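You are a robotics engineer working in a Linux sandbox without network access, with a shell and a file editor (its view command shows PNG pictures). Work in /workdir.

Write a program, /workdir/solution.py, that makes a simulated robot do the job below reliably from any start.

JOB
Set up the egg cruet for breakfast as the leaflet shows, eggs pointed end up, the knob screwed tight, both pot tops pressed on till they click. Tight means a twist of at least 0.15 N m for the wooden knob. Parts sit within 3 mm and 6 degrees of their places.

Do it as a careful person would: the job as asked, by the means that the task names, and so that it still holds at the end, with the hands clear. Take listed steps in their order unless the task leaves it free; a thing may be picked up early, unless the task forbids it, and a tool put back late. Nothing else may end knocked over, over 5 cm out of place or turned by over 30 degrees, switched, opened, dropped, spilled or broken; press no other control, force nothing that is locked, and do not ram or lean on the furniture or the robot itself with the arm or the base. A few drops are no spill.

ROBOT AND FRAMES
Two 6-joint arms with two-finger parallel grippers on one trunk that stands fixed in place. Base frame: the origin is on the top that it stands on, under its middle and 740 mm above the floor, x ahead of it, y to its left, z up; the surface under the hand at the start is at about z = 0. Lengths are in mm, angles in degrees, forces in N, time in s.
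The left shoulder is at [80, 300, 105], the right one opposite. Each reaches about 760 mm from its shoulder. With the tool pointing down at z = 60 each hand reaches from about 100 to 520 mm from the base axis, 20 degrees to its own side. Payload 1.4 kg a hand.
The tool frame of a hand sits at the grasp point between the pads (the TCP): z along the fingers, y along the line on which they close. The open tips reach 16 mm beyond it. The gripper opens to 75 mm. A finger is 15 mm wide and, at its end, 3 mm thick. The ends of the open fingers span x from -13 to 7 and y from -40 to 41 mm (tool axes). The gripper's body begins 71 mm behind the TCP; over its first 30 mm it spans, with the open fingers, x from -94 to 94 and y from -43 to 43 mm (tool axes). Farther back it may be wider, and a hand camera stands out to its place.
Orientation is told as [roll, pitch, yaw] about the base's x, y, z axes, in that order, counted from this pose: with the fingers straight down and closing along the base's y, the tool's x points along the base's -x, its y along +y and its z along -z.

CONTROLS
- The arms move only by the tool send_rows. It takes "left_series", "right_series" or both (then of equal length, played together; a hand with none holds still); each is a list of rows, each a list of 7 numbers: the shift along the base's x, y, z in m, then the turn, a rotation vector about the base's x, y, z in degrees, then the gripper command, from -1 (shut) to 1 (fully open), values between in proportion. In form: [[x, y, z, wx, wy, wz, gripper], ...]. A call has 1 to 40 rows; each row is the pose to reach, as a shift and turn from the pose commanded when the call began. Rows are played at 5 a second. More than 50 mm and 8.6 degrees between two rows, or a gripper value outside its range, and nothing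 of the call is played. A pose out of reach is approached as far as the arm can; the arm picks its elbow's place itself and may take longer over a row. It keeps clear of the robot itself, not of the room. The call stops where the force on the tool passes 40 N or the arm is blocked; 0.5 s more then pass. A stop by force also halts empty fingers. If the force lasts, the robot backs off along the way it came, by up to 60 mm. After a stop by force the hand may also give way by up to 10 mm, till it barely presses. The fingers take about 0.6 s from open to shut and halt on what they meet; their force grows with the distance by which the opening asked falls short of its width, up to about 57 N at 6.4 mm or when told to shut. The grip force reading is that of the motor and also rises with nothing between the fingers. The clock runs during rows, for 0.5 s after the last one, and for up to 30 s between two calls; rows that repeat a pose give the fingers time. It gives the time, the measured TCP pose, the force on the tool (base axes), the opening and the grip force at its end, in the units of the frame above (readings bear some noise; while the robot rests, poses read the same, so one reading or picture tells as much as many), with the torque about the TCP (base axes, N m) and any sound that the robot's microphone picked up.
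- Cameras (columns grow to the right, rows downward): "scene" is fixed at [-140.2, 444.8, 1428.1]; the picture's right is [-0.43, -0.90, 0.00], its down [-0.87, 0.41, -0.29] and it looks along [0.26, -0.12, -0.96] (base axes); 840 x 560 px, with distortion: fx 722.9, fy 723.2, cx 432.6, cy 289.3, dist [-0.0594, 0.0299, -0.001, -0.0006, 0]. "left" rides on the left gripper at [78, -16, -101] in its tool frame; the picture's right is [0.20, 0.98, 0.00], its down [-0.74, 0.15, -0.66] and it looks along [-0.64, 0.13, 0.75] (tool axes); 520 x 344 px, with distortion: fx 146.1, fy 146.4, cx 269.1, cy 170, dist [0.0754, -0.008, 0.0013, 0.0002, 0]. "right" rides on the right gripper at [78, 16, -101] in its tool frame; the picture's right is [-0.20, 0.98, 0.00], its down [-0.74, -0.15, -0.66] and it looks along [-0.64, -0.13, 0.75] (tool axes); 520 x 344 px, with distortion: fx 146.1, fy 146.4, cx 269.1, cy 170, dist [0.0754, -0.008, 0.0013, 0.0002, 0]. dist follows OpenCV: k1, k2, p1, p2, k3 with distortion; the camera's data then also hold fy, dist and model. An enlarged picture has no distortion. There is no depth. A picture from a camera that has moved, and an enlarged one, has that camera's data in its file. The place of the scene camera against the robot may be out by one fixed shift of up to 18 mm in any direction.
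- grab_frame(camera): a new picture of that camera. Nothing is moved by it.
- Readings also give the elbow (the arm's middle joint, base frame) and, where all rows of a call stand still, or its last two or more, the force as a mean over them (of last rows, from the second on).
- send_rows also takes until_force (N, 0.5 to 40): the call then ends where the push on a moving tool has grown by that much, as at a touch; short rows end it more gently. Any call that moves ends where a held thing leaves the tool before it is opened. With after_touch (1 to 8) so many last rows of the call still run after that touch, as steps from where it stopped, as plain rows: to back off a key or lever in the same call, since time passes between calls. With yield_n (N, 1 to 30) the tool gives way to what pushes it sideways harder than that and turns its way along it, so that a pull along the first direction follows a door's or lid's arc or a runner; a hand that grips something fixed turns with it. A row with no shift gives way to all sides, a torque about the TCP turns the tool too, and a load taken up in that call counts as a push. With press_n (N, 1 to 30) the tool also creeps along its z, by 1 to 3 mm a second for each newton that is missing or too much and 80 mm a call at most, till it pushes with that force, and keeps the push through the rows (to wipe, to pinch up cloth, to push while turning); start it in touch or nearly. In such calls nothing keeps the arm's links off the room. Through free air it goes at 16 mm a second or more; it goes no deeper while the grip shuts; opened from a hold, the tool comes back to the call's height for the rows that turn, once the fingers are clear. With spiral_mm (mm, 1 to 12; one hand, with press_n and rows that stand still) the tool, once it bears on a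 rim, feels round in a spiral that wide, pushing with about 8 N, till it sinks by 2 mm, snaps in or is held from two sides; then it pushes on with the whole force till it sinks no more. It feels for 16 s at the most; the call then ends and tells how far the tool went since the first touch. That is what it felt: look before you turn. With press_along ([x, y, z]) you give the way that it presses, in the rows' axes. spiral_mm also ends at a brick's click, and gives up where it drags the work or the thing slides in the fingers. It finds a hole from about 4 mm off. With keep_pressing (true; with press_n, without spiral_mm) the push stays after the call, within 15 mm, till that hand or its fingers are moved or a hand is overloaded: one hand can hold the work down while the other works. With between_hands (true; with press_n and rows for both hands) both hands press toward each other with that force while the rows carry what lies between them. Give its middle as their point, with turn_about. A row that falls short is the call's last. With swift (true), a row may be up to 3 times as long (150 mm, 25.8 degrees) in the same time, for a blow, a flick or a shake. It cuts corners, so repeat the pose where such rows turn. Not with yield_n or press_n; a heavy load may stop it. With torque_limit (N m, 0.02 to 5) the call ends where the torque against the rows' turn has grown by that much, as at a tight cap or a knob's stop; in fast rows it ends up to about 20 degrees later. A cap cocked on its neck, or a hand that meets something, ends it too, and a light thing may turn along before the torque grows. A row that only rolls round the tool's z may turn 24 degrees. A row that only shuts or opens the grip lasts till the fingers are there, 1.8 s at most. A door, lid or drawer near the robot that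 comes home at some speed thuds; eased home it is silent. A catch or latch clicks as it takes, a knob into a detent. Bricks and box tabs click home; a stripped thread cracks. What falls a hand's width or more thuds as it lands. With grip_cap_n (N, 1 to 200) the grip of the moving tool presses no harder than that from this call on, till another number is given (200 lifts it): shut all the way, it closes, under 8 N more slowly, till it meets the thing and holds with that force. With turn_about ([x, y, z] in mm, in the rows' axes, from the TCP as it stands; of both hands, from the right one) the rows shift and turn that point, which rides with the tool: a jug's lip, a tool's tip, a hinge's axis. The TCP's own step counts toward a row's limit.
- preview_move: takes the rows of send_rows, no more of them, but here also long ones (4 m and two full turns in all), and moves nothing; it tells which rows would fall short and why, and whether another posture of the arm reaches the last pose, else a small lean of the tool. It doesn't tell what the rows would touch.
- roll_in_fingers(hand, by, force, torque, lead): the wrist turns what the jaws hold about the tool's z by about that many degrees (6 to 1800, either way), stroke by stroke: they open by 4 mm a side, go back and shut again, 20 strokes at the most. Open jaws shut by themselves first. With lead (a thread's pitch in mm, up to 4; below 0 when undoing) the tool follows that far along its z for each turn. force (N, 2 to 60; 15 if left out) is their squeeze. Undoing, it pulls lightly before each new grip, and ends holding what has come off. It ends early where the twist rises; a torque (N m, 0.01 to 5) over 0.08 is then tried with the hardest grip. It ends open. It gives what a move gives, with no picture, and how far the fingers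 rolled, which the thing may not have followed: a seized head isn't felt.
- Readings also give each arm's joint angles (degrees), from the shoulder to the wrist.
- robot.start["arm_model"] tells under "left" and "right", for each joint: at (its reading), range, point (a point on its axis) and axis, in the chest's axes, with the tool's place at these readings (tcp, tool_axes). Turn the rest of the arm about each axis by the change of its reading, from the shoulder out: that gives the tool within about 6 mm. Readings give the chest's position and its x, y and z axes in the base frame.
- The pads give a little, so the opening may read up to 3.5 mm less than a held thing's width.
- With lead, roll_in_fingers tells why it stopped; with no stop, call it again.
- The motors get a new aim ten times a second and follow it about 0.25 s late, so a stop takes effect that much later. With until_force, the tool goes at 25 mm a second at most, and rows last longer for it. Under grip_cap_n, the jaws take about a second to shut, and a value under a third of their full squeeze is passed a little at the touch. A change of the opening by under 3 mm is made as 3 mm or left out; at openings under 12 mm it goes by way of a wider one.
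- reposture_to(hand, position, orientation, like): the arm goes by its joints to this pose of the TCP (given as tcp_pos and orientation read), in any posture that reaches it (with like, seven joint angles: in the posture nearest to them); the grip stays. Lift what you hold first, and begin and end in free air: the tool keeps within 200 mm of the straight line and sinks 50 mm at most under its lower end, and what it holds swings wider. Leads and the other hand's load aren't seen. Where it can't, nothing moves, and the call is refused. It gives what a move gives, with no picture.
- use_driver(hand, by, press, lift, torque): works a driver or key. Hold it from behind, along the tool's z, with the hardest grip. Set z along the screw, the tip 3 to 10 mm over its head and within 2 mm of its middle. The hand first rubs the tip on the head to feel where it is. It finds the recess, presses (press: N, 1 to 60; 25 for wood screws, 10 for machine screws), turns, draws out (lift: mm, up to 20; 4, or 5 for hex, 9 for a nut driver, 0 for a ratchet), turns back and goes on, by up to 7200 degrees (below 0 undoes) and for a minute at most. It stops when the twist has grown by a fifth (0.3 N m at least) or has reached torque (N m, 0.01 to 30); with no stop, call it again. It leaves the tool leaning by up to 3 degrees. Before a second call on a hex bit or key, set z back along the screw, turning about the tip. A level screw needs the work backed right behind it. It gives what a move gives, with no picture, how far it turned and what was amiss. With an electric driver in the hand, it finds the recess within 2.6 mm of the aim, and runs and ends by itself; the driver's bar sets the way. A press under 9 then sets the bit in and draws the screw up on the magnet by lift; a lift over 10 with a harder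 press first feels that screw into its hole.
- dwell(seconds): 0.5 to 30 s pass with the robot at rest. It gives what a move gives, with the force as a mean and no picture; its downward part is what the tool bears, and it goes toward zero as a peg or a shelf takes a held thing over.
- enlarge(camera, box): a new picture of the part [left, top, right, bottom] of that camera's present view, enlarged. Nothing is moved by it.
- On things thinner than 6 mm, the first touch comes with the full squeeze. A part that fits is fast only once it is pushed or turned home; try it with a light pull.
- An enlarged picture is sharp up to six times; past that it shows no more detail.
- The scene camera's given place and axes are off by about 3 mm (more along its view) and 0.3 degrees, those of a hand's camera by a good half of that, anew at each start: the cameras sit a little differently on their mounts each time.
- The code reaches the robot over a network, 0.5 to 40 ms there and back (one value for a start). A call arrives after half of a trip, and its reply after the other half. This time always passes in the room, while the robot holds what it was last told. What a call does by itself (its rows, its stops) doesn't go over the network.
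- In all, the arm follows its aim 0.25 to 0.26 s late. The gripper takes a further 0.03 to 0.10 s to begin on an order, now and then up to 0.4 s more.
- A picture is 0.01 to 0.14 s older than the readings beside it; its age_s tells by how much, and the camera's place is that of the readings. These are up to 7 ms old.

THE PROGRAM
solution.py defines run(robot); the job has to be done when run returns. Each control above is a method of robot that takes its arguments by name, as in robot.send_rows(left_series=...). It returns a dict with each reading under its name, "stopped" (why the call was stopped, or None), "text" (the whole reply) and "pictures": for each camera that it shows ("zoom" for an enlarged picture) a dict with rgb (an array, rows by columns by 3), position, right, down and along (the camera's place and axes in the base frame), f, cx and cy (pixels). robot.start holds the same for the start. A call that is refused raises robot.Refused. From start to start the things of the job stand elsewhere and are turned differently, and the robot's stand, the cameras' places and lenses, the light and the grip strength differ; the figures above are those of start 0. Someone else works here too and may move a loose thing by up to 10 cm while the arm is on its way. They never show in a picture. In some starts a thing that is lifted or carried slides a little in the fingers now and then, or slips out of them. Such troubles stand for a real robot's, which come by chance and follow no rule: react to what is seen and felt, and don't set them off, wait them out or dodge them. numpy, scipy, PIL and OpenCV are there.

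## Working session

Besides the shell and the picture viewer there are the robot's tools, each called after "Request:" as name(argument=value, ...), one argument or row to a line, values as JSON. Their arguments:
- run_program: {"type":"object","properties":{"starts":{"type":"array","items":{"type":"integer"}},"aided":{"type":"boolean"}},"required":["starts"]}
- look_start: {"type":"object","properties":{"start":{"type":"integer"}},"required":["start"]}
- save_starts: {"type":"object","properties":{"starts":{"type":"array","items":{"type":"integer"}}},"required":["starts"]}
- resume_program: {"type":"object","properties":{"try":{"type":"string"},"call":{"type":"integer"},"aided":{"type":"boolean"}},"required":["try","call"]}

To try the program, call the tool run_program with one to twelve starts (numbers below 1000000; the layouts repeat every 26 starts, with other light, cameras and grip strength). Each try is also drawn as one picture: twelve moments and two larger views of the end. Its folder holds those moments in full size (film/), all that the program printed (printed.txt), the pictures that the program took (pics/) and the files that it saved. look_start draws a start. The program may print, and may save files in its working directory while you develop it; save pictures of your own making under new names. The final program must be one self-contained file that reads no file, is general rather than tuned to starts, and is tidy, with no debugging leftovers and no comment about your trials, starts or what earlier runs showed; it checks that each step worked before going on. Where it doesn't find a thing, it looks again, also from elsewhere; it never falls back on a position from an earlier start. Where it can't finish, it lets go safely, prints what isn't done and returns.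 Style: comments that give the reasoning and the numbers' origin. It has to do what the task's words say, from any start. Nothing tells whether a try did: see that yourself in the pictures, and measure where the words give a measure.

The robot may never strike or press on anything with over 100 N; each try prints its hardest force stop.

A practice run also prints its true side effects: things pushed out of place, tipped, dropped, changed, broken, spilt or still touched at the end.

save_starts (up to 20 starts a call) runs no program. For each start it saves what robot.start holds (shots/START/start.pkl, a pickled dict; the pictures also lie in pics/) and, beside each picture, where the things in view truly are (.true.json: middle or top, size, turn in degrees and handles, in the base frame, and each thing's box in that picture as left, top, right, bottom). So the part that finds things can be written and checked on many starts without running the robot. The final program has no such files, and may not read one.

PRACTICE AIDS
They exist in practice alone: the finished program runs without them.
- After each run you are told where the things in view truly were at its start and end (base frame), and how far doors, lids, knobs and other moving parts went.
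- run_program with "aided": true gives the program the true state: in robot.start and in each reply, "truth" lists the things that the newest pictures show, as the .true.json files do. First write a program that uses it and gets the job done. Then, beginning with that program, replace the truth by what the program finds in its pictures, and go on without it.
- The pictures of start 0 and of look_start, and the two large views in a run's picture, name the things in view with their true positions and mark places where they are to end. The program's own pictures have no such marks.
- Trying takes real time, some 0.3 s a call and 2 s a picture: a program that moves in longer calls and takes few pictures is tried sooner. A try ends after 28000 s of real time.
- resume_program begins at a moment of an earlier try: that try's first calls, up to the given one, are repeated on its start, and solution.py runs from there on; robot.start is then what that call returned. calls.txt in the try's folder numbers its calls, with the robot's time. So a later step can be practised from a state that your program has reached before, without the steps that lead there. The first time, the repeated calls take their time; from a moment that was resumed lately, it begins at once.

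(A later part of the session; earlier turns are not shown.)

```bash
cd /workdir; cat src/b_shapes.py src/c_vision.py
```

```text
# ---------------------------------------------------------------- shapes

class Solid:
    """An (r, z) outline swept round the z axis, round a rectangle (`core`), or with mitred corners.

    The outline runs anticlockwise: out along the bottom, up the side, in along the top.
    """

    def __init__(self, outline, core=(0.0, 0.0), mitred=False, at=(0, 0, 0), axes=np.eye(3), crease=40.0):
        self.outline = np.array(outline, float)
        self.core, self.mitred = np.array(core, float), mitred
        self.at, self.inverse = np.array(at, float), inv(axes)
        corners = np.array([[1, 1], [-1, 1], [-1, -1], [1, -1]], float)
        if mitred:
            centres, spokes = corners * self.core, corners
        else:
            quarter = np.linspace(0, np.pi / 2, 18, endpoint=bool(self.core.any()))
            angles = np.concatenate([quarter + k * np.pi / 2 for k in range(4)])
            centres, spokes = np.repeat(corners * self.core, 18, axis=0), np.c_[np.cos(angles), np.sin(angles)]
        r, z = self.outline.T
        xy = centres + r[:, None, None] * spokes
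        mesh = np.dstack([xy, np.repeat(z[:, None], len(spokes), 1)]) @ np.transpose(axes) + self.at
        dr, dz = (np.roll(self.outline, -1, 0) - self.outline).T
        out = unit(spokes + np.roll(spokes, -1, 0))
        normal = unit(np.dstack([dz[:, None, None] * out, np.repeat(-dr[:, None], len(out), 1)]) @ self.inverse)
        ring = np.repeat((r > 0)[:, None], len(out), 1)
        meridian = ring | np.roll(ring, -1, 0)
        a = np.r_[mesh[ring], mesh[meridian]]
        b = np.r_[np.roll(mesh, -1, 1)[ring], np.roll(mesh, -1, 0)[meridian]]
        n1 = np.r_[normal[ring], normal[meridian]]
        n2 = np.r_[np.roll(normal, 1, 0)[ring], np.roll(normal, 1, 1)[meridian]]
        bend = np.degrees(np.arccos(np.clip((n1 * n2).sum(1), -1, 1)))
        pieces = np.ceil(norm(b - a, axis=1) / 9.7).astype(int) * (bend > 0.01)
        i = np.repeat(np.arange(len(a)), pieces)
        self.step = (b - a)[i] / pieces[i, None]
        self.start = a[i] + self.step * (np.arange(len(i)) - np.repeat(np.cumsum(pieces) - pieces, pieces))[:, None]
        self.n1, self.n2, self.sharp = n1[i], n2[i], bend[i] > crease
        self.low, self.high = mesh.min((0, 1)), mesh.max((0, 1))
        self.table = None

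    def edges(self, eye):
        """Indices of the edge pieces that are outline or a visible crease from `eye`."""
        sight = eye - self.start
        front1, front2 = (sight * self.n1).sum(1) > 0, (sight * self.n2).sum(1) > 0
        return np.flatnonzero((front1 != front2) | (self.sharp & front1))

    def distance(self, points):
        """Signed distance, read from a table over (r, z) with 0.2 mm cells."""
        if self.table is None:
            self.z0 = self.outline[:, 1].min() - 4.0
            size = ((self.outline.max(0) + 4.0 - [0, self.z0]) * 5).astype(int)
            mask = np.zeros(size[::-1], np.uint8)
            cv2.fillPoly(mask, [np.round((self.outline - [0, self.z0]) * 5).astype(np.int32)], 1)
            self.table = (ndimage.distance_transform_edt(1 - mask) - np.maximum(ndimage.distance_transform_edt(mask) - 1, 0)) / 5
        p = (points - self.at) @ self.inverse.T
        x, y = np.maximum(np.abs(p[..., 0]) - self.core[0], 0), np.maximum(np.abs(p[..., 1]) - self.core[1], 0)
        r, z = (np.maximum(x, y) if self.mitred else np.hypot(x, y)) * 5, (p[..., 2] - self.z0) * 5
        ri, zi = np.minimum(r, self.table.shape[1] - 1), np.clip(z, 0, self.table.shape[0] - 1)
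        return self.table[(zi + 0.5).astype(int), (ri + 0.5).astype(int)] + np.hypot(r - ri, z - zi) / 5


class Hull:
    """A convex solid that only hides things or gets in their way."""

    def __init__(self, points):
        self.points = np.array(points, float)
        self.planes = np.unique(ConvexHull(self.points).equations.round(6), axis=0)
        self.low, self.high = self.points.min(0), self.points.max(0)

    def distance(self, points):
        return (points @ self.planes[:, :3].T + self.planes[:, 3]).max(-1)


def box(half_x, half_y, z0, z1, **more):
    r = min(half_x, half_y)
    return Solid([(0, z0), (r, z0), (r, z1), (0, z1)], (half_x - r, half_y - r), True, **more)


def blocked(solid, points, eye, margin):
    """Which sight lines from `points` to `eye` pass through the solid, grown by `margin`."""
    ray = eye - points
    ray[ray == 0] = 1e-9
    grow = max(margin, 0.0)
    t1, t2 = (solid.low - grow - points) / ray, (solid.high + grow - points) / ray
    enter, leave = np.maximum(np.minimum(t1, t2).max(1), 0), np.minimum(np.maximum(t1, t2).min(1), 1)
    hit = leave > enter
    if hit.any():
        t = enter[hit, None] + (leave - enter)[hit, None] * np.linspace(0.02, 0.98, 28)
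        hit[hit] = solid.distance(points[hit, None] + t[..., None] * ray[hit, None]).min(1) < margin
    return hit


class Thing:
    """Solids with a pose. `doubt` is how far that may be off: x, y, z in mm, then the turns in degrees."""

    def __init__(self, kind, pose=np.eye(4), doubt=(0.0,) * 6, solids=None, margin=-0.3, name=None):
        self.kind, self.name, self.pose = kind, name or kind, pose
        self.doubt, self.margin = np.array(doubt, float), margin
        self.solids = solids or SHAPES.get(kind)
        self.parent = self.seat = None
        self.score, self.count = 0.0, 0

    @property
    def p(self):
        return self.pose[:3, 3]

    @property
    def R(self):
        return self.pose[:3, :3]

    def local(self, points):
        return (points - self.p) @ self.R

    def world(self, points):
        return np.asarray(points, float) @ self.R.T + self.p

    def hides(self, points, eye):
        points, eye = self.local(points), self.local(eye)
        return np.any([blocked(s, points, eye, self.margin) for s in self.solids], axis=0)

    def distance(self, points):
        points = self.local(points)
        return np.min([s.distance(points) for s in self.solids], axis=0)

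    def skin(self, spacing):
        return np.concatenate([skin(s, spacing) for s in self.solids])


@functools.lru_cache(maxsize=200)
def skin(solid, spacing):
    """Points on a solid's surface, about `spacing` apart."""
    fine = min(spacing, max(1.5, (solid.high - solid.low).min() / 12))
    points = grid(*[np.linspace(a, b, int((b - a) / fine) + 2) for a, b in zip(solid.low, solid.high)])
    depth = -solid.distance(points)
    points = points[(depth > -0.5) & (depth < fine)]
    return points[np.unique(np.round(points / spacing), axis=0, return_index=True)[1]] if spacing > fine else points


def egg_outline():
    s = np.sin(np.radians(np.linspace(-90, 90, 37)))
    return np.c_[20.68 * np.sqrt(1 - s * s) * (1 - 0.11 * s), 27.5 * (1 + s)]


# All sizes were measured in enlarged pictures of the parts. Each part's frame is under its middle, z up.
PLATE, RING_X, PEG_XY, ROD_TOP, SLOT_X, COLLAR, TRAY_FLOOR = 14.0, 98.0, 48.0, 125.0, 36.0, 72.0, 4.0
SHAPES = {
    "base": [Solid([(0, 8), (45.5, 8), (45.5, 14.3), (44, 15.3), (42.5, 14.3), (42.5, PLATE), (0, PLATE)], (79, 34), crease=80),
             box(3.75, 3.75, PLATE, 111.4),
             Solid([(0, 111.4), (2.85, 111.4), (2.85, ROD_TOP - 1), (1.85, ROD_TOP), (0, ROD_TOP)], crease=80)]
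    + [Solid([(16.5, PLATE), (19.7, PLATE), (19.7, 23.2), (16.5, 23.2)], at=(x, 0, 0)) for x in (RING_X, -RING_X)]
    + [Solid([(0, PLATE), (3.5, PLATE), (3.5, 25.8), (2.3, 27), (0, 27)], at=p) for p in PEG_XY * grid((1, -1), (1, -1), 0)],
    "tray": [Solid([(0, 0), (10.6, 0), (12.4, 9.2), (10.9, 10.4), (9.4, 9.2), (8.4, 5.5), (6.4, TRAY_FLOOR), (0, TRAY_FLOOR)],
                   (137.7, 117.7), crease=89)],
    "column": [Solid([(5.8, 0), (15, 0), (15, 3), (8.8, 8.3), (8.8, 37.7), (12.1, 40.5), (8.8, 48), (8.8, 75.9), (11, 82), (5.8, 82)],
                     crease=20)],
    "cup": [Solid([(0, 0), (16.8, 0), (16.8, 3.1), (7.65, 9), (7.65, 19.5), (16.1, 26.7), (22.2, 33), (23.9, 41), (24.25, 45),
                   (21.3, 45), (19, 34), (11, 27), (0, 27)], crease=70)],
    "egg": [Solid(egg_outline())],
    "nest": [Solid([(13.7, 0), (16.2, 0), (22.5, 11.7), (19.4, 11.7)])],
    "pot": [Solid([(0, 0), (15, 0), (16, 1), (16, 45), (15, 46), (12, 46), (12, 52.8), (10.8, 54), (0, 54)], crease=60)],
    "top": [Solid([(0, 0), (16, 0), (16, 12.7), (14.5, 15.85), (9, 19.4), (0, 20)], crease=70)],
    "knob": [Solid([(0, 0), (8.9, 0), (8.9, 13.7), (12.85, 16.1), (12.85, 26.8), (12.5, 27.8), (3.4, 35.2), (0, 35.2)], crease=85)],
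    "gallery": [box(42.5, 9, 0, 6), box(9, 42.5, 0, 6), Solid([(4.1, 0), (10.55, 0), (10.55, 17), (4.1, 17)], mitred=True)]
    + [Solid([(2.67, 5.95), (2.68, 5.95), (2.67, 6)], (0, 2.33), True, SLOT_X * R[:, 0], R, 179)
       for R in rot(np.outer(range(0, 360, 90), Z))],
    "block": [box(10.9, 94.8, 0, 75.8)],
    "spoon": [Solid([(0, 0), (10.6, 0), (10.6, 1.2), (8, 3.8), (4, 5.5), (0, 6)], at=(-2.75, 0, 89.7),
                    axes=np.array([[0, 0, 1], [1, 0, 0], [0, 1.49, 0]]), crease=70),
              box(1.8, 7.4, COLLAR, COLLAR + 3), box(1.5, 4, 0, COLLAR)],
    "leaflet": [box(1.5, 210.4, 0, 302.5)],
    "stand": [Solid([(0, 0), (55, 0), (55, 45), (42, 45), (42, 90), (0, 90)]), box(55, 70, 470, 690, at=(-110, 0, 0)),
              Solid([(0, 0), (22, 0), (22, 430), (0, 430)], at=(0, 0, 70), axes=rot(-19 * Y))]
    + [box(35, 100, 0, 3, at=(60, y, 0)) for y in (300, -300)]
    + [Solid([(0, 0), (38, 0), (38, 70), (50, 70), (50, 145), (0, 145)], at=(60, y, 0)) for y in (300, -300)],
}

# A finger's sections along the tool's z: z, then x from and to, then y from and to, counted out from the pad.
FINGER = np.array([(16, -5, 4, 0, 3), (-8, -19, 8, 0, 6.5), (-24, -36, 9.5, 0.8, 11), (-40, -55, 11, 1.5, 18), (-62, -95, 12, 3, 27)])
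PALM = [Hull(grid((-95, 14), (-44, 44), (-62, -100))), Hull(grid((-78, -10), (-34, 34), (-100, -200)))]
LENS = Hull(grid((68, 98), (-32, 32), (-90, -125)))


def fingertips(width):
    """The last 40 mm of both fingers as they look in a picture, in the tool's frame."""
    return [Thing("finger", frame((1.21, side * (width / 2 + 1.33), 14.46)),
                  solids=[Solid([(0, -39.5), (4.47, -39.5), (1.39, 0), (0, 0)], (-0.612, 0), True,
                                axes=np.array([[6.88, 0, 0.542], [0, 1, -0.1085 * side], [0, 0, 1]]), crease=179)])
            for side in (1, -1)]


def hand_solids(width):
    return PALM + [Hull([(x, side * (width / 2 + y), row[0]) for row in pair for x in row[1:3] for y in row[3:]])
                   for side in (1, -1) for pair in zip(FINGER, FINGER[1:])]


@functools.lru_cache(maxsize=None)
def hand_points(width):
    """Points on the hand, close together near the tips, for finding what it would touch."""
    points = []
    for z in (16, 11, 5, -2, -10, -18, -27, -36, -45, -54, -62):
        x0, x1, y0, y1 = (np.interp(-z, -FINGER[:, 0], column) for column in FINGER.T[1:])
        sides = np.outer((1, -1), (width / 2 + y0, width / 2 + y1)).ravel()
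        points.append(grid(np.linspace(x0, x1, int((x1 - x0) / 12) + 2), sides, z))
    return np.concatenate(points + [skin(PALM[0], 20.0), skin(PALM[1], 30.0), skin(LENS, 18.0), LENS.points, PALM[0].points])


class Relief:
    """The height of everything on the table. The hand always comes from above, so that is all it must know."""

    CELL, CORNER, SIZE = 2.0, np.array([-500.0, -1000.0]), (700, 1000)

    def __init__(self, things):
        self.maps = {0: np.zeros(self.SIZE, np.float32)}
        for thing in things:
            points = thing.world(thing.skin(1.5))
            np.maximum.at(self.maps[0], self.cells(points), points[:, 2].astype(np.float32))

    def cells(self, points):
        cell = np.clip(((points[..., :2] - self.CORNER) / self.CELL + 0.5).astype(int), 0, np.array(self.SIZE) - 1)
        return cell[..., 0], cell[..., 1]

    def gap(self, points, margin):
        """How high each point is over the highest thing within `margin` of it."""
        if margin not in self.maps:
            disc = cv2.getStructuringElement(cv2.MORPH_ELLIPSE, (2 * int(margin / self.CELL) + 1,) * 2)
            self.maps[margin] = cv2.dilate(self.maps[0], disc)
        return points[..., 2] - self.maps[margin][self.cells(points)]


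# ---------------------------------------------------------------- fitting shapes to pictures

def camera_pose(data):
    return frame(data["position"], rot(rotvec(np.c_[data["right"], data["down"], data["along"]])))


class Picture:
    """One image and its lens. `camera` is the pose, shared by pictures taken from one place."""

    def __init__(self, data, camera):
        self.rgb, self.camera = np.asarray(data["rgb"]), camera
        self.f = np.array([data["f"], data.get("fy", data["f"])], float)
        self.centre = np.array([data["cx"], data["cy"]], float) - 0.5
        self.dist = np.array(data.get("dist", np.zeros(5)), float)
        self.size = np.array(self.rgb.shape[1::-1])
        self.maps = {}
        # A root makes edges in dark and bright parts count alike; colour counts extra, as shine hardly alters it.
        r, g, b = cv2.split(np.sqrt(cv2.GaussianBlur(self.rgb.astype(np.float32), (0, 0), 0.8) + 12.0) * 22.0)
        self.image = cv2.merge([(r + g + b) / 3, 1.1 * (r - g), 0.6 * (r + g - 2 * b)])

    def project(self, points):
        p = self.camera.local(points)
        depth = np.maximum(p[..., 2], 1.0)
        x, y = p[..., 0] / depth, p[..., 1] / depth
        k1, k2, p1, p2, k3 = self.dist
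        # The lens polynomial folds back beyond the picture's corners.
        r2 = np.minimum(x * x + y * y, 0.3 * ((self.size / self.f) ** 2).sum())
        gain = 1 + r2 * (k1 + r2 * (k2 + r2 * k3)) + np.clip(2 * p1 * y + 2 * p2 * x, -0.05, 0.05)
        return np.stack([x * gain + p2 * r2, y * gain + p1 * r2], -1) * self.f + self.centre

    def holds(self, pixels, border=3):
        return ((pixels > border) & (pixels < self.size - 1 - border)).all(-1)

    def sample(self, pixels, image=None):
        maps = np.clip(pixels, -9, 3000).astype(np.float32)
        return cv2.remap(self.image if image is None else image, maps, None, cv2.INTER_LINEAR, borderMode=cv2.BORDER_REPLICATE)

    def edge_maps(self, slop):
        """For eight directions: is there such an edge within `slop` pixels, more than is usual around here?"""
        if slop not in self.maps:
            gx, gy = (cv2.Scharr(self.image, -1, *order, scale=1 / 32) for order in ((1, 0), (0, 1)))
            xx, yy, xy = (gx * gx).sum(2), (gy * gy).sum(2), (gx * gy).sum(2)
            power, angle = np.hypot(xx - yy, 2 * xy), np.degrees(np.arctan2(2 * xy, xx - yy)) / 2
            clear = power / (power + 3.5 ** 2 + 0.5 * cv2.dilate(power, np.ones((3, 3)))) * 1.5
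            maps = []
            for k in range(8):
                m = (clear * np.exp(-(wrap(angle - 22.5 * k, 180.0) / 22.0) ** 2)).astype(np.float32)
                m = cv2.dilate(m, cv2.getStructuringElement(cv2.MORPH_ELLIPSE, (2 * slop - 1,) * 2))
                maps.append(np.pad(cv2.GaussianBlur(m, (0, 0), 0.6 * slop) - 0.7 * cv2.blur(m, (10 * slop + 5,) * 2), 1))
            self.maps[slop] = np.array(maps)
        return self.maps[slop]

    def outline(self, thing, spacing):
        """Points every `spacing` pixels on the thing's edges, with their directions, in its own frame."""
        eye = thing.local(self.camera.p)
        chosen = [s.edges(eye) for s in thing.solids]
        start = np.concatenate([s.start[i] for s, i in zip(thing.solids, chosen)])
        step = np.concatenate([s.step[i] for s, i in zip(thing.solids, chosen)])
        a, b = self.project(thing.world(start)), self.project(thing.world(start + step))
        length = norm(b - a, axis=1) * (self.holds(a, -25) & self.holds(b, -25))
        end = np.cumsum(length)
        marks = np.arange(spacing / 2, end[-1], spacing)
        i = np.searchsorted(end, marks)
        self.picked = (chosen, i, 1 - (end[i] - marks) / length[i])  #DEV
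        return start[i] + step[i] * (1 - (end[i] - marks) / length[i])[:, None], unit(step[i])


class Edges:
    """The visible model edges of some things in one picture."""

    def __init__(self, picture, things, screens, spacing=4.0):
        self.picture, self.things = picture, things
        parts = [picture.outline(t, spacing) for t in things]
        owner = np.concatenate([np.full(len(p), k) for k, (p, _) in enumerate(parts)])
        local = np.concatenate([p for p, _ in parts])
        world = np.concatenate([t.world(p) for t, (p, _) in zip(things, parts)])
        along = np.concatenate([d @ t.R.T for t, (_, d) in zip(things, parts)])
        pixels = picture.project(world)
        seen = picture.holds(pixels)
        for screen in dict.fromkeys(list(things) + list(screens)):
            if seen.any():
                seen[seen] = ~screen.hides(world[seen], picture.camera.p)
        self.seen = seen
        self.owner, self.local, self.pixels = owner[seen], local[seen], pixels[seen]
        self.along = unit(picture.project(world[seen] + 0.2 * along[seen]) - self.pixels)
        self.across = self.along[:, ::-1] * [1, -1]

    def world(self):
        R, p = np.array([t.R for t in self.things]), np.array([t.p for t in self.things])
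        return np.einsum("nij,nj->ni", R[self.owner], self.local) + p[self.owner]

    def support(self, pixels, slop):
        """How well the edges would fit at other pixels; one figure for each set of them."""
        maps = self.picture.edge_maps(slop)
        way = np.round(np.degrees(np.arctan2(self.across[:, 1], self.across[:, 0])) / 22.5).astype(int) % 8
        cell = np.clip(pixels + 1.5, 0, self.picture.size + 1).astype(int)
        return maps[way, cell[..., 1], cell[..., 0]].mean(-1)

    def measure(self, reach):
        """For each point the clearest picture edges within `reach` pixels that run the same way."""
        steps = np.arange(-reach - 1.5, reach + 1.6, 0.5)
        line = self.pixels[:, None] + steps[:, None] * self.across[:, None]
        strips = [self.picture.sample(line + k * self.along[:, None]) for k in (-1.5, 0.0, 1.5)]
        mean = sum(strips) / 3
        slope = norm(mean[:, 2:] - mean[:, :-2], axis=2)
        skew = norm(strips[2] - strips[0], axis=2)[:, 1:-1] / 3
        before, here, after = slope[:, :-2], slope[:, 1:-1], slope[:, 2:]
        clear = here ** 2 / (here ** 2 + 3.0 ** 2) * np.exp(-(skew[:, 1:-1] / (0.45 * here + 0.5)) ** 2)
        clear *= (here >= before) & (here > after)
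        place = steps[2:-2] + 0.25 * (after - before) / np.maximum(2 * here - before - after, 1e-6)
        best = np.argsort(-clear, axis=1)[:, :5]
        self.clear, self.place = np.take_along_axis(clear, best, 1), np.take_along_axis(place, best, 1)
        self.place[self.clear == 0] = 0.0


def fit(pictures, things, screens, free, blur=(3.0, 1.5, 0.8)):
    """Moves the `free` cameras and things, each within its doubt, till the model's edges lie on the pictures'.

    `blur` is how many pixels off an edge may lie, round by round. Returns the share of edges that were found.
    """
    spread = linalg.block_diag(*[np.diag(b.doubt) if b.doubt.ndim == 1 else b.doubt for b in free])
    spread = spread[:, spread.any(0)]
    state = np.zeros(spread.shape[1])
    for width in blur:
        sets = [e for e in (Edges(p, things, screens) for p in pictures) if len(e.owner)]
        for edges in sets:
            edges.measure(np.ceil(2.5 * width + 1))
        for _ in range(5):
            H, g = np.eye(len(state)), -state
            found, count = np.zeros(len(things)), np.zeros(len(things))
            for edges in sets:
                picture, points = edges.picture, edges.world()
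                pixels = picture.project(points)
                pull = np.stack([((picture.project(points + 0.1 * d) - pixels) * edges.across).sum(1) * 10 for d in np.eye(3)], 1)
                miss = edges.place - ((pixels - edges.pixels) * edges.across).sum(1)[:, None]
                # The shapes are known to about 0.12 mm, which counts where a pixel is smaller than that.
                variance = width ** 2 + (0.12 * norm(pull, axis=1)) ** 2
                match = edges.clear * np.exp(-0.5 * miss ** 2 / variance[:, None])
                weight = match.sum(1) / (match.sum(1) + 0.25)
                miss = (match ** 2 * miss).sum(1) / np.maximum((match ** 2).sum(1), 1e-12)
                J = np.zeros((len(points), 6 * len(free)))
                for k, body in enumerate(free):
                    sign = np.array([body in (t, t.parent) for t in things])[edges.owner] - float(body is picture.camera)
                    rows = sign != 0
                    if rows.any():
                        J[rows, 6 * k:6 * k + 6] = sign[rows, None] * np.c_[pull[rows], np.radians(np.cross(points[rows] - body.p, pull[rows]))]
                J = J @ spread
                number = np.bincount(edges.owner, minlength=len(things))
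                found += np.bincount(edges.owner, match.max(1), len(things))
                count += number
                # Neighbouring points err together, so a long outline doesn't count in proportion.
                weight /= variance * np.sqrt(1 + number[edges.owner] / 40)
                H, g = H + J.T @ (J * weight[:, None]), g + J.T @ (weight * miss)
            step = np.linalg.solve(H, g)
            state = state + step
            for body, by in zip(free, (spread @ step).reshape(-1, 6)):
                if by.any():
                    move = moved(body.pose, by) @ inv(body.pose)
                    for rider in [body] + [t for t in dict.fromkeys([*things, *screens]) if t.parent is body]:
                        rider.pose = move @ rider.pose
    covariance = spread @ np.linalg.solve(H, spread.T)
    for k, body in enumerate(free):
        body.covariance = covariance[6 * k:6 * k + 6, 6 * k:6 * k + 6]
    for thing, hits, number in zip(things, found, count):
        thing.score, thing.count = hits / max(number, 1), number
    return found.sum() / max(count.sum(), 1)


def swivel_search(picture, things, screens, pivot, span):
    """The likeliest turns of the camera about `pivot`, up to `span` degrees about each axis."""
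    edges = Edges(picture, things, screens, spacing=5.0)
    arm = edges.world() - pivot
    flow = np.array([picture.project(pivot + arm @ rot(d)) - edges.pixels for d in np.eye(3)])
    turns = grid(*[np.arange(-span, span + 0.1, 1.0)] * 3)
    score = edges.support(edges.pixels + np.tensordot(turns, flow, 1), 3)
    best = []
    for _ in range(4):
        best.append(turns[np.argmax(score)])
        score[norm(turns - best[-1], axis=1) < 2.5] = -9
    return best
```

```bash
cd /workdir; cat src/d_arm.py src/e_scene.py src/f_bench.py
```

```text
# ---------------------------------------------------------------- the arms

def own_room(q):
    """How far the hand is from where the robot refuses to bring it nearer its own shoulder (fitted to preview_move)."""
    poses = chain(q)
    shoulder, elbow = poses[1][..., :3, 3], poses[2][..., :3, 3]
    lens, tips, palm = np.moveaxis(carry(poses[-1], [(78, 0, -101), (-30, 0, 19), (-34, 0, -57)]), -2, 0)
    along = np.clip(((lens - shoulder) * (elbow - shoulder)).sum(-1, keepdims=True) / UPPER ** 2, 0, 1)
    gaps = (lens - shoulder - along * (elbow - shoulder), lens - shoulder, tips - shoulder, palm - 87 * Z)
    return np.min([norm(gap, axis=-1) - least for gap, least in zip(gaps, (62, 72, 95, 131))], axis=0)


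def rows_along(corners, speed=1.0):
    """Joint angles row by row along straight legs; `speed` 1 is 30 mm or 6.5 degrees a row, eased at both ends."""
    fine = np.concatenate([np.linspace(a, b, 12) for a, b in zip(corners, corners[1:])])
    tools = chain(fine)[-1]
    steps = change(tools[:-1], tools[1:])
    way = np.r_[0, np.cumsum(np.max([norm(steps[:, :3], axis=1) / 30, norm(steps[:, 3:], axis=1) / 6.5,
                                     np.abs(np.diff(fine, axis=0)).max(1) / 9], axis=0) + 1e-9)] / speed
    strides = np.r_[0.3, 0.65, np.ones(max(int(way[-1] - 0.8), 0)), 0.6, 0.25]
    marks = np.cumsum(strides) / strides.sum() * way[-1]
    return np.stack([np.interp(marks, way, angles) for angles in fine.T], 1)


class Arm:
    """One arm, and how its true pose differs from its readings, as learnt from what its camera sees."""

    # How far off these may be at first: the foot's place and turn, the six joint zeros, the hand on the wrist.
    DOUBT = np.array([12, 12, 8, 0.6, 0.6, 0.6, 1.2, 1.2, 1.5, 2.5, 2.5, 3.0, 0.8, 0.8, 0.8, 0.2, 0.2, 0.2])
    # What no model foretells (degrees a joint): play in the gears, most in the first, and give under load.
    PLAY = np.array([0.2, 0.12, 0.15, 0.2, 0.2, 0.2])
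    # Stiffness of the joints in N mm a degree, from how far they yielded while pressing.
    SPRINGS = np.array([1400, 1400, 1400, 350, 350, 350])

    def __init__(self, robot, hand):
        self.robot, self.hand = robot, hand
        self.foot = frame((60.0, 300.0 * SIDE[hand], 0.0))
        self.note(robot.start)
        self.mount = inv(self.foot @ chain(self.q)[-1]) @ camera_pose(robot.start["pictures"][hand])
        self.errors, self.covariance, self.sightings = np.zeros(18), np.diag(self.DOUBT ** 2), []
        self.rest = np.eye(4)
        self.jaws, self.held, self.in_hand = 75.0, None, None

    def note(self, reply):
        def value(name):
            return np.array(reply[f"{self.hand}_{name}"], float)

        read = frame(value("tcp_pos"), Rotation.from_euler("xyz", value("orientation"), degrees=True).as_matrix())
        self.q = joints_for(inv(self.foot) @ read @ FINGERS_DOWN)
        self.width, self.force, self.torque = float(value("width")), value("force"), value("wrist_torque")
        self.reply = reply

    def model(self, q, errors):
        return moved(self.foot, errors[..., :6]) @ chain(q + errors[..., 6:12])[-1] @ moved(np.eye(4), errors[..., 12:])

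    def tool_at(self, q):
        return self.rest @ self.model(q, self.errors)

    @property
    def tool(self):
        return self.tool_at(self.q)

    def joints(self, tool):
        """The readings at which the tool is truly at this pose."""
        foot, wrist = self.rest @ moved(self.foot, self.errors[:6]), moved(np.eye(4), self.errors[12:])
        return joints_for(inv(foot) @ tool @ inv(wrist)) - self.errors[6:12]

    def slack(self, q):
        return np.minimum(slack(q), slack(q + self.errors[6:12]))

    def slopes(self, q):
        """The camera's poses at these readings, and how each of the errors moves them."""
        errors = self.errors + np.r_[np.zeros((1, 18)), 0.01 * np.eye(18)]
        cameras = self.model(q[:, None], errors) @ self.mount
        return cameras[:, 0], 100 * change(cameras[:, :1], cameras[:, 1:]).swapaxes(1, 2)

    def noise(self, slopes):
        play = slopes[..., 6:12] * self.PLAY
        return play @ play.swapaxes(-1, -2) + np.diag([0.4] * 3 + [0.08] * 3) ** 2

    def camera(self):
        slopes = self.slopes(self.q[None])[1][0]
        return Thing("camera", self.tool @ self.mount, np.linalg.cholesky(slopes @ self.covariance @ slopes.T + self.noise(slopes)))

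    def learn(self, camera):
        """Fits the errors to all sightings, one for each posture; what is left of the newest holds till the arm travels on."""
        self.sightings = [s for s in self.sightings if np.abs(s[0] - self.q).max() > 8] + [(self.q, camera.pose, camera.covariance)]
        q, seen, covariance = (np.array(column) for column in zip(*self.sightings))
        for step in range(4):
            cameras, slopes = self.slopes(q)
            whiten = inv(np.linalg.cholesky(4 * covariance + self.noise(slopes)))
            J, miss = whiten @ slopes, whiten @ change(cameras, seen)[..., None]
            trust = 1 / np.sqrt(1 + (step > 1) * (miss ** 2).sum(1, keepdims=True) / 15)
            J, miss = (J * trust).reshape(-1, 18), (miss * trust).ravel()
            self.covariance = inv(J.T @ J + np.diag(self.DOUBT ** -2.0))
            self.errors = self.errors + self.covariance @ (J.T @ miss - self.errors / self.DOUBT ** 2)
        self.rest = camera.pose @ inv(self.model(self.q, self.errors) @ self.mount)

    def body(self, q):
        """Rough hulls of upper arm, forearm and hand at these readings."""
        poses = [self.foot @ pose for pose in chain(q)]
        ball = 52 * unit(grid(*[(-1, 0, 1)] * 3))
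        limbs = [Hull(np.r_[ball + a[:3, 3], ball + b[:3, 3]]) for a, b in zip(poses[1:4], poses[2:5])]
        return Thing("arm", solids=limbs + [Hull(carry(poses[-1], hand_points(75)))], margin=10.0)

    def play(self, path, **options):
        """Sends joint angles as rows, counted from the readings, so that the sag under the command is kept.

        Returns False if the call was stopped. 20 rows a call stay under half a turn, as a rotation vector must.
        """
        tools = chain(np.vstack([self.q, path]))[-1]
        for k in range(0, len(tools) - 1, 20):
            steps = change(tools[k], tools[k + 1:k + 21])
            rows = np.c_[steps[:, :3] / 1000, steps[:, 3:], np.full(len(steps), self.jaws / 37.5 - 1)]
            self.note(self.robot.send_rows(**{f"{self.hand}_series": rows.round(6).tolist()}, **options))
            if self.reply["stopped"]:
                return False
        return True

    def set_jaws(self, opening, **options):
        self.jaws = float(np.clip(opening, 0, 75))
        self.play([self.q] * 2, **options)

    def line(self, target, stride=10.0, **options):
        """A straight move, `stride` mm a row, slowing at its end. A small correction lands best as one row."""
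        start = self.tool
        way = change(start, target)
        rows = max(norm(way[:3]) / stride, norm(way[3:]) / 5)
        strides = np.r_[np.ones(int(rows) + 1), [0.5, 0.25] * int(norm(way[:3]) > 4)]
        return self.play(self.joints(moved(start, np.outer(np.cumsum(strides) / strides.sum(), way))), **options)

    def rise(self, by, stride=10.0, **options):
        return self.line(shift(Z, by) @ self.tool, stride, **options)

    def levers(self):
        """How many mm the tool rises for a radian of each joint."""
        return (chain(self.q + np.degrees(1e-3) * np.eye(6))[-1][:, 2, 3] - chain(self.q)[-1][2, 3]) * 1e3

    def give(self):
        """How many mm the tool yields to a newton from below."""
        return np.radians(self.levers() ** 2 / self.SPRINGS).sum()

    def bear(self, newtons):
        """Presses straight down by so much more. Merely aiming lower would also push the soft arm's hand sideways."""
        rows = int(abs(newtons) / 2.5) + 1
        return self.play(self.q - np.outer(np.arange(1, rows + 1) / rows, newtons * self.levers() / self.SPRINGS))
# ---------------------------------------------------------------- the scene camera

def box_around(picture, points, least):
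    """The part of a picture that holds the points: of the picture's shape, and at least `least` pixels wide."""
    pixels = np.clip(picture.project(points), 0, picture.size)
    size = picture.size * min(1.0, max(least / picture.size[0], *(np.ptp(pixels, axis=0) / picture.size)))
    corner = np.clip((pixels.min(0) + pixels.max(0) - size) / 2, 0, picture.size - size)
    return np.r_[corner, corner + size].astype(int).tolist()


def tiles_over(picture, cells):
    """Boxes to enlarge, so that each of these table cells shows whole in one at about 1.2 pixels a mm."""
    scale = picture.f[0] / np.median(picture.camera.local(cells)[:, 2])
    size = picture.size * np.clip(scale / 1.2, 1 / 6, 1)
    corners = grid(*[np.linspace(0, 1, 21)] * 2) * (picture.size - size)
    pixels = np.clip(picture.project(cells[:, None] + grid((-40, 40), (-40, 40), (-15, 35))), 0, picture.size)
    shows = ((pixels.min(1) >= corners[:, None] - 1) & (pixels.max(1) <= corners[:, None] + size + 1)).all(-1)
    while shows.sum(1).max() > 2:
        best = np.argmax(shows @ (1 / np.sqrt(shows.sum(0) + 1)))
        yield np.r_[corners[best], corners[best] + size].astype(int).tolist()
        shows[:, shows[best]] = False


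# ---------------------------------------------------------------- what lies on the table

ROUND = ("column", "cup", "egg", "nest", "pot", "top", "knob")
# By how many degrees a part may turn in the fingers between two looks, about the tool's axes. An egg's turn hardly shows.
LOOSENESS = {"egg": (0.1, 0.1, 0.0), "gallery": (0.7, 3.0, 2.0), "spoon": (3.0, 3.0, 2.0)}


def standing_doubt(kind, mm):
    """A thing that stands on something known can only be off along the table, and in its turn if that shows."""
    return np.array([mm, mm, 0, 0, 0, 0 if kind in ROUND else mm * {"gallery": 1.5, "spoon": 3.0}.get(kind, 0.5)])


def loose_doubt(thing, pivot, spread):
    """The doubt of a thing that may have slid along the axes of the pose `pivot` and turned about them."""
    R = pivot[:3, :3]
    lever = np.radians(np.cross(R.T, thing.p - pivot[:3, 3])).T
    return np.block([[R, lever], [np.zeros((3, 3)), R]]) * spread


class Bench:
    """The arms and the things, kept up to date with the hand cameras."""

    def __init__(self, robot):
        self.robot = robot
        self.arms = [Arm(robot, hand) for hand in SIDE]
        self.stand = Thing("stand", margin=5.0)
        self.things = []

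    def all(self, kind):
        return [t for t in self.things if kind in (t.kind, t.name)]

    def one(self, kind):
        return self.all(kind)[0]

    def other(self, arm):
        return self.arms[arm is self.arms[0]]

    def picture(self, name, camera, box=None):
        if box is None:
            return Picture(self.robot.grab_frame(camera=name)["pictures"][name], camera)
        return Picture(self.robot.enlarge(camera=name, box=box)["pictures"]["zoom"], camera)

    def find_fingers(self, arm):
        """The camera sits some millimetres off its given place; the open fingers show by how much."""
        camera = Thing("camera", arm.mount, (2.5, 2.5, 2.5, 0, 0, 0))
        whole = Picture(self.robot.start["pictures"][arm.hand], camera)
        close = self.picture(arm.hand, camera, box_around(whole, grid((-10, 8), (-50, 50), (20, -15)), 90))
        roots = Thing("hand", solids=[box(40, 70, -40, -22, at=(-30, 0, 0))])
        if fit([close], fingertips(arm.width), [roots], [camera], (8, 6, 4, 3, 2, 1, 0.7)) > 0.55:
            arm.mount = camera.pose
            return True
        return False

    def look(self, arm, *details):
        """Fits the camera's pose, the things in view and the held one to a new picture.

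        Each of the details, a set of points, gets an enlarged picture too.
        """
        self.robot.state(self, "look", arm.hand, details)  #DEV
        camera, held = arm.camera(), arm.held
        wide = self.picture(arm.hand, camera)
        hand = Thing("hand", solids=hand_solids(arm.width), margin=0.5)
        hand.parent = camera
        screens = [hand, self.stand, self.other(arm).body(self.other(arm).q)]
        things = [t for t in self.things if t is held or wide.holds(wide.project(t.world(t.skin(12.0)))).any()]
        expected = camera.pose

        def attempt(swivel):
            camera.pose = frame(arm.tool[:3, 3], rot(swivel)) @ frame(-arm.tool[:3, 3]) @ expected
            hand.pose = camera.pose @ inv(arm.mount)
            if held:
                held.pose, held.parent = hand.pose @ arm.in_hand, camera
            return fit([wide], [t for t in things if t is not held], screens + [held] * bool(held), [camera], (3.0, 2.0, 1.0))

        if attempt(np.zeros(3)) < 0.45 or len(arm.sightings) < 3:
            camera.pose = expected
            swivels = [np.zeros(3)] + swivel_search(wide, things, screens, arm.tool[:3, 3], 8.0)
            if attempt(max(swivels, key=attempt)) < 0.25:
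                raise Trouble(f"the {arm.hand} camera does not show what it should")
        if held:
            held.doubt = loose_doubt(held, hand.pose, (1.0, 0.3, 1.0) + LOOSENESS.get(held.kind, (0.7, 3.0, 0.0)))
        pictures = [wide] + [self.picture(arm.hand, camera, box_around(wide, points, 120)) for points in details]
        before = {t: t.pose for t in things}  #DEV
        score = fit(pictures, things, screens, [camera] + things, (3.0, 2.0, 1.2, 0.8) if details else (1.5, 0.8))
        for thing in things:
            if thing is not held:
                # Halved certainty, since the things' errors are not independent; and never quite certain.
                sure = np.maximum(2 * np.sqrt(np.diag(thing.covariance)), standing_doubt(thing.kind, 0.5))
                thing.doubt = np.minimum(thing.doubt, sure)
        arm.learn(camera)
        say("look", arm.hand, "%.2f" % score, "cam", change(expected @ inv(arm.mount), arm.tool), "low", [f'{t.name}{t.score:.2f}' for t in things if t.count > 25 and t.score < 0.35])  #DEV
        if held:
            say("  held", "%.2f" % held.score, "slid", change(arm.in_hand, inv(arm.tool) @ held.pose))  #DEV
            held.parent, arm.in_hand = None, inv(arm.tool) @ held.pose
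        self.robot.fitted(pictures, things, screens)  #DEV
        return pictures
```

```bash
cd /workdir; cat src/g_plan.py src/h_job.py
```

```text
# ---------------------------------------------------------------- choosing grips and ways

Grip = collections.namedtuple("Grip", "height depth squeeze")
# How high on a part the pads meet it, how far beyond the TCP they do so, and their force in N.
GRIPS = {
    "column": Grip(40.5, 6.0, 25),
    "cup": Grip(43.0, 6.0, 15),
    "egg": Grip(24.3, 10.0, 6),
    "pot": Grip(33.0, 6.0, 20),
    "top": Grip(10.0, 9.5, 30),
    "gallery": Grip(14.5, 10.5, 30),
    "knob": Grip(21.5, 7.0, 15),
    "spoon": Grip(89.7, 5.0, 15),
}
HOP = 8.0  # what setting a part down on the way costs, on the scale of `grip_costs`


class Seat:
    """A place for a part, fixed to a host; the last `depth` mm of the way into it are guided."""

    def __init__(self, host, local, depth=0.0):
        self.host, self.local, self.depth = host, local, depth

    @property
    def pose(self):
        return self.host.pose @ self.local


def grip_pose(kind, heading, lean):
    return shift(Z, GRIPS[kind].height) @ aim(np.asarray(heading, float), lean) @ frame((1.0, 0, -GRIPS[kind].depth))


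@functools.lru_cache(maxsize=None)
def grips_of(kind):
    """Tool poses in the part's frame. Those in one row are the same to the part, by its symmetry."""
    headings = {"gallery": [[0, 90, 180, 270]], "spoon": [[0], [90], [180], [270]]}.get(kind, [range(0, 360, 15)])
    return np.array([grip_pose(kind, row, lean) for row in headings for lean in range(-45, 56, 5)])


@functools.lru_cache(maxsize=None)
def size_of(kind):
    return np.max([s.high for s in SHAPES[kind]], axis=0) - np.min([s.low for s in SHAPES[kind]], axis=0)


def width_at(kind, grip):
    return {"column": 23.0, "gallery": 21.1}.get(kind) or size_of(kind)[int(abs(grip[1, 1]) > 0.7)]


def opening_for(kind, grip, spare):
    return min(round(width_at(kind, grip) + 2 * spare), 75)


def rise_for(kind):
    """How far the hand must rise from its grip for the fingertips to pass over the part."""
    return size_of(kind)[2] - GRIPS[kind].height - GRIPS[kind].depth + 26.0


def posture_costs(arm, q):
    spare, room = arm.slack(q), own_room(q)
    return np.where((spare < 2) | (room < 8), np.inf, np.maximum(8 - spare, 0) / 3 + np.maximum(35 - room, 0) / 6)


def grip_costs(arm, kind, pose, depth, relief, spare):
    """How awkward each grip is for a part at this pose: about 1 for a small drawback, infinite if it can't be done."""
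    grips = grips_of(kind)
    tools = pose @ grips
    q = arm.joints(tools)
    top = arm.joints(shift(Z, max(rise_for(kind), depth + 12.0)) @ tools)
    cost = np.maximum(posture_costs(arm, q), posture_costs(arm, top))
    # At 15 degrees of lean the camera sees both the foot of a part and the place under it.
    lean = np.degrees(np.arctan2(-tools[..., 2, 0], -tools[..., 2, 2]))
    cost += np.abs(lean - 15) ** 1.5 / 150 + (q[..., 5] / 110) ** 2
    cost[np.abs(tools[..., 2, 1]) > 0.2] = np.inf
    for row in np.flatnonzero(np.isfinite(cost).any(1)):
        able = np.isfinite(cost[row])
        hand = hand_points(opening_for(kind, grips[row, 0], spare))
        points = carry(tools[row, able], hand)
        for margin, price in ((2, np.inf), (6, 2.5), (12, 1.0)):
            cost[row, able] += np.where(relief.gap(points, margin).min(-1) < -1.0, price, 0)
        cost[row, able] += np.maximum(14 - relief.gap(points[:, hand[:, 2] < -15], 6).min(-1), 0).clip(0, 14) / 4
    return cost


Move = collections.namedtuple("Move", "cost thing arm grip seat grip_there")


def plan(bench, thing, goals, relays):
    """The first move of the best chain of moves that brings the thing to one of the goals."""
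    relief = Relief([t for t in bench.things if t is not thing] + [bench.stand])

    def costs(pose, depth, spare):
        return np.array([grip_costs(arm, thing.kind, pose, depth, relief, spare) for arm in bench.arms])

    here = costs(thing.pose, thing.seat.depth if thing.seat else 0.0, 8.0)
    seats = list(goals)
    there = np.array([costs(s.pose, s.depth, 6.0) for s in seats])
    if (here.min(-1) + there.min(-1)).min() > HOP + 1:
        seats += relays(relief)
        there = np.array([costs(s.pose, s.depth, 6.0 if s in goals else 8.0) for s in seats])
    best = there.min(-1)
    links = (best[:, None] + best).min((2, 3)) + HOP
    to_go = np.where(np.arange(len(seats)) < len(goals), 0.0, np.inf)
    for _ in range(3):
        to_go = np.minimum(to_go, (links + to_go).min(1))
    total = here.min(-1) + best + to_go[:, None, None]
    s, a, row = np.unravel_index(np.argmin(total), total.shape)
    grips = grips_of(thing.kind)[row]
    return Move(total.min(), thing, bench.arms[a], grips[here[a, row].argmin()], seats[s], grips[there[s, a, row].argmin()])


def posture(swing, reach=250.0, height=220.0, heading=0.0, lean=25.0):
    return joints_for(turn(Z, swing) @ frame((reach, 0, height)) @ aim(heading, lean))


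def way_to(bench, arm, goal):
    """Corners of a clear way to the joint angles `goal`: straight there, or up, perhaps drawn in, across and down."""
    relief = Relief([t for t in bench.things if t is not arm.held] + [bench.stand])
    other = bench.other(arm).body(bench.other(arm).q)
    points = hand_points(round(arm.width))
    if arm.held:
        points = np.r_[points, carry(arm.in_hand, arm.held.skin(4.0))]

    def exits(q):
        raised = arm.joints(shift(Z, [20, 45, 75, 110, 150, 200]) @ arm.tool_at(q))
        raised = list(raised[arm.slack(raised) > 1])
        ways = [[q]] + [[q, r] for r in raised]
        return ways + [way + [posture(q[0], height=270.0, lean=30.0)] for way in ways[::2]]

    def length(corners):
        return np.abs(np.diff(corners, axis=0)).max(1).sum() / 60

    best, least = None, np.inf
    for corners in sorted((a + b[::-1] for a in exits(arm.q) for b in exits(goal)), key=length):
        if length(corners) >= least:
            break
        q = rows_along(corners, 0.4)
        swept = carry(arm.tool_at(q), points)
        # The ends may be tight; what counts is that the way between them is no tighter.
        close, room = relief.gap(swept, 6).min(1), own_room(q)
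        if close.min() < min(3.0, close[0] - 1, close[-1] - 1) or room.min() < min(25.0, room[0] - 2, room[-1] - 2):
            continue
        cost = length(corners) + 3.0 * (close < 3).sum() + 0.6 * (relief.gap(swept, 22).min(1) < 18).sum()
        if cost < least and other.distance(swept[::2, ::5]).min() > 25:
            best, least = corners, cost
    if best is None:
        raise Trouble(f"no clear way for the {arm.hand} hand")
    return best


# ---------------------------------------------------------------- handling

def level(pose):
    """The pose set upright."""
    return frame(pose[:3, 3]) @ turn(Z, yaw_of(pose))


class Job(Bench):
    def travel(self, arm, goal):
        speed = 0.7 if arm.held else 1.0
        corners = way_to(self, arm, goal)
        say("travel", arm.hand, len(corners), goal)  #DEV
        if not arm.play(rows_along(corners, speed)):
            raise Trouble(f"the {arm.hand} hand was stopped on its way: {arm.reply['stopped']}")
        arm.rest = np.eye(4)
        if np.abs(arm.q - goal).max() > 6:
            raise Trouble(f"the {arm.hand} hand did not get where it was sent")

    def park(self, arm):
        goal = posture(55.0 * SIDE[arm.hand])
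        if np.abs(arm.q - goal).max() > 10:
            self.travel(arm, goal)

    def steer(self, arm, target, detail, within):
        """Looks and corrects till the held part, or else the tool, is at target().

        The joints stick and the gears have play, so each correction lands only within half a millimetre or so.
        """
        for attempt in range(9):
            self.look(arm, detail())
            offset = arm.in_hand if arm.held else np.eye(4)
            miss = change(target(), arm.tool @ offset)
            say("  steer", miss)  #DEV
            if max(norm(miss[:2]), abs(miss[2]) / 3, norm(miss[3:]) / 2) < within + 0.06 * attempt:
                return
            arm.line(target() @ inv(offset))

    def pick(self, arm, thing, grip):
        kind = thing.kind

        def detail():
            return carry(arm.tool @ arm.in_hand if arm.held else thing.pose, thing.skin(4.0))

        self.park(self.other(arm))
        arm.jaws = opening_for(kind, grip, 8.0)
        self.travel(arm, arm.joints(shift(Z, rise_for(kind)) @ thing.pose @ grip))
        thing.doubt = standing_doubt(kind, 3.0)
        self.steer(arm, lambda: shift(Z, rise_for(kind)) @ thing.pose @ grip, detail, 3.5)
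        arm.line(shift(Z, 1.0) @ thing.pose @ grip)
        self.steer(arm, lambda: shift(Z, 0.5) @ thing.pose @ grip, detail, 0.5 if kind == "egg" else 0.8)
        say("  thing", thing.name, thing.score, thing.count, thing.p)  #DEV
        arm.set_jaws(0.0, grip_cap_n=GRIPS[kind].squeeze)
        say("  shut", arm.width, arm.reply[arm.hand + "_gripper_force"], change(thing.pose @ grip, arm.tool), arm.force)  #DEV
        arm.held, arm.in_hand = thing, inv(arm.tool) @ thing.pose
        arm.rise((thing.seat.depth if thing.seat else 0.0) + 12.0, 8.0)
        thing.seat = None
        self.look(arm, detail())
        say("  lifted", arm.width, "tilt", tilt_of(thing.pose), arm.force)  #DEV

    def hover(self, arm, seat, grip):
        """Brings the held part just over its seat. Returns the pose that it is to have there."""
        thing = arm.held
        spin = yaw_of(grip @ arm.in_hand) if thing.kind in ROUND else 90.0 * round(yaw_of(grip @ arm.in_hand) / 90.0)
        points = thing.skin(4.0)

        def goal(height):
            return shift(Z, height) @ seat.pose @ turn(Z, spin)

        def detail():
            return np.r_[carry(arm.tool @ arm.in_hand, points), carry(goal(max(seat.depth - 20, -5)), points[points[:, 2] < 12])]

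        self.travel(arm, arm.joints(goal(seat.depth + 12.0) @ inv(arm.in_hand)))
        self.steer(arm, lambda: goal(seat.depth + 12.0), detail, 5.0)
        arm.line(goal(seat.depth + 5.0) @ inv(arm.in_hand))
        self.steer(arm, lambda: goal(seat.depth + 3.5), detail, 0.45)
        return goal(0.0)

    def sink(self, arm, goal, depth):
        """Lowers the held part to its goal, pressing with a few newtons at most. Returns whether it got there."""
        def height():
            return (arm.tool @ arm.in_hand)[2, 3] - goal[2, 3]

        aimed, patience, shaken = height(), 2.5 + 2.5 * arm.give(), False
        while height() > 0.7:
            if height() - aimed < patience:
                step = min(height() + 1.5, 7.0 if height() > depth - 6 else 4.0 if height() - aimed > 4 else 18.0)
                arm.rise(-step, 4.0)
                aimed -= step
            elif shaken or height() < 2.0:
                break
            else:
                # Caught on a rim: small widening circles let it find the opening.
                angles = np.arange(1, 19) * np.pi / 3
                circles = np.c_[np.cos(angles), np.sin(angles), 0 * angles] * (1.0 + angles[:, None] / 7)
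                arm.play(arm.joints(frame(np.r_[circles, np.zeros((1, 3))]) @ arm.tool))
                shaken = True
            say("  sink", aimed, change(goal, arm.tool @ arm.in_hand), arm.force, arm.reply["stopped"], arm.reply.get("heard"), "SHAKEN" * shaken)  #DEV
        reached = height() < 2.0
        if height() - aimed > 4.0:
            arm.rise(height() - aimed - 3.0)
        return reached

    def press(self, arm, goal, depth):
        if not self.sink(arm, shift(Z, 1.5) @ goal, depth - 1.5):
            return False
        arm.set_jaws(0.0, grip_cap_n=50)
        for load in range(4, 37, 4):
            arm.bear(4.0)
            say("  press", load, change(goal, arm.tool @ arm.in_hand), arm.force, arm.reply["stopped"], arm.reply.get("heard"))  #DEV
            if arm.reply.get("heard"):
                break
        arm.bear(-load)
        say("  eased", change(goal, arm.tool @ arm.in_hand), arm.force)  #DEV
        return True

    def release(self, arm, seat, goal):
        thing = arm.held
        arm.set_jaws(min(arm.width + 13.0, 75.0))
        arm.held, thing.seat, thing.pose = None, seat, goal
        arm.rise(rise_for(thing.kind), 8.0)
        thing.doubt = np.array([1.5, 1.5, 1.5, 2, 2, 0 if thing.kind in ROUND else 3])
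        self.look(arm, thing.world(thing.skin(4.0)))
        say("  placed", thing.name, thing.score, change(goal, thing.pose))  #DEV
        thing.pose = frame(np.r_[thing.p[:2], goal[2, 3]], goal[:3, :3])
        thing.doubt = standing_doubt(thing.kind, 1.0)

    def slots(self):
        """The gallery's slots, for a spoon with its hollow outward."""
        return [Seat(self.one("gallery"), turn(Z, angle) @ frame((-SLOT_X, 0, 6.0 - COLLAR)), COLLAR) for angle in (0.0, 90.0, 180.0, 270.0)]

    def relays(self, thing, relief):
        if thing.kind == "spoon":
            seats = self.slots() + [Seat(self.one("block"), frame((0, y, 76.0 - COLLAR)), COLLAR) for y in (-75, -25, 25, 75)]
            seats = [s for s in seats if all(t is thing or norm(t.p - s.pose[:3, 3]) > 20 for t in self.all("spoon"))]
            return seats + [Seat(s.host, s.local @ turn(Z, 180.0), s.depth) for s in seats]
        return []

    def bring(self, things, seats, finish=None):
        move = min((plan(self, t, seats, functools.partial(self.relays, t)) for t in things), key=lambda m: m.cost)
        self.robot.state(self, "bring", move.thing.name)  #DEV
        say("MOVE", move.thing.name, move.arm.hand, move.cost, "to", move.seat.pose[:3, 3])  #DEV
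        if not np.isfinite(move.cost):
            raise Trouble("no grip")
        self.pick(move.arm, move.thing, move.grip)
        goal = self.hover(move.arm, move.seat, move.grip_there)
        self.robot.state(self, "bring", "hovering")  #DEV
        if not (finish or self.sink)(move.arm, goal, move.seat.depth):
            raise Trouble("not in")
        self.release(move.arm, move.seat, goal)
        return move.thing

    def calibrate(self, arm):
        towards = np.mean([t.p for t in self.things if norm(t.p - arm.foot[:3, 3]) < 520], axis=0) - arm.foot[:3, 3]
        swing = np.degrees(np.arctan2(towards[1], towards[0]))
        for k, (by, reach, heading, lean) in enumerate([(0, 260, 0, 20), (-15, 280, 50, 35), (15, 330, -50, 35), (0, 380, 0, 25)]):
            self.travel(arm, posture(swing + by, reach, 190.0, heading, lean))
            if k == 0:
                self.find_fingers(arm)
            self.look(arm)
        say("errors", arm.errors)  #DEV
```

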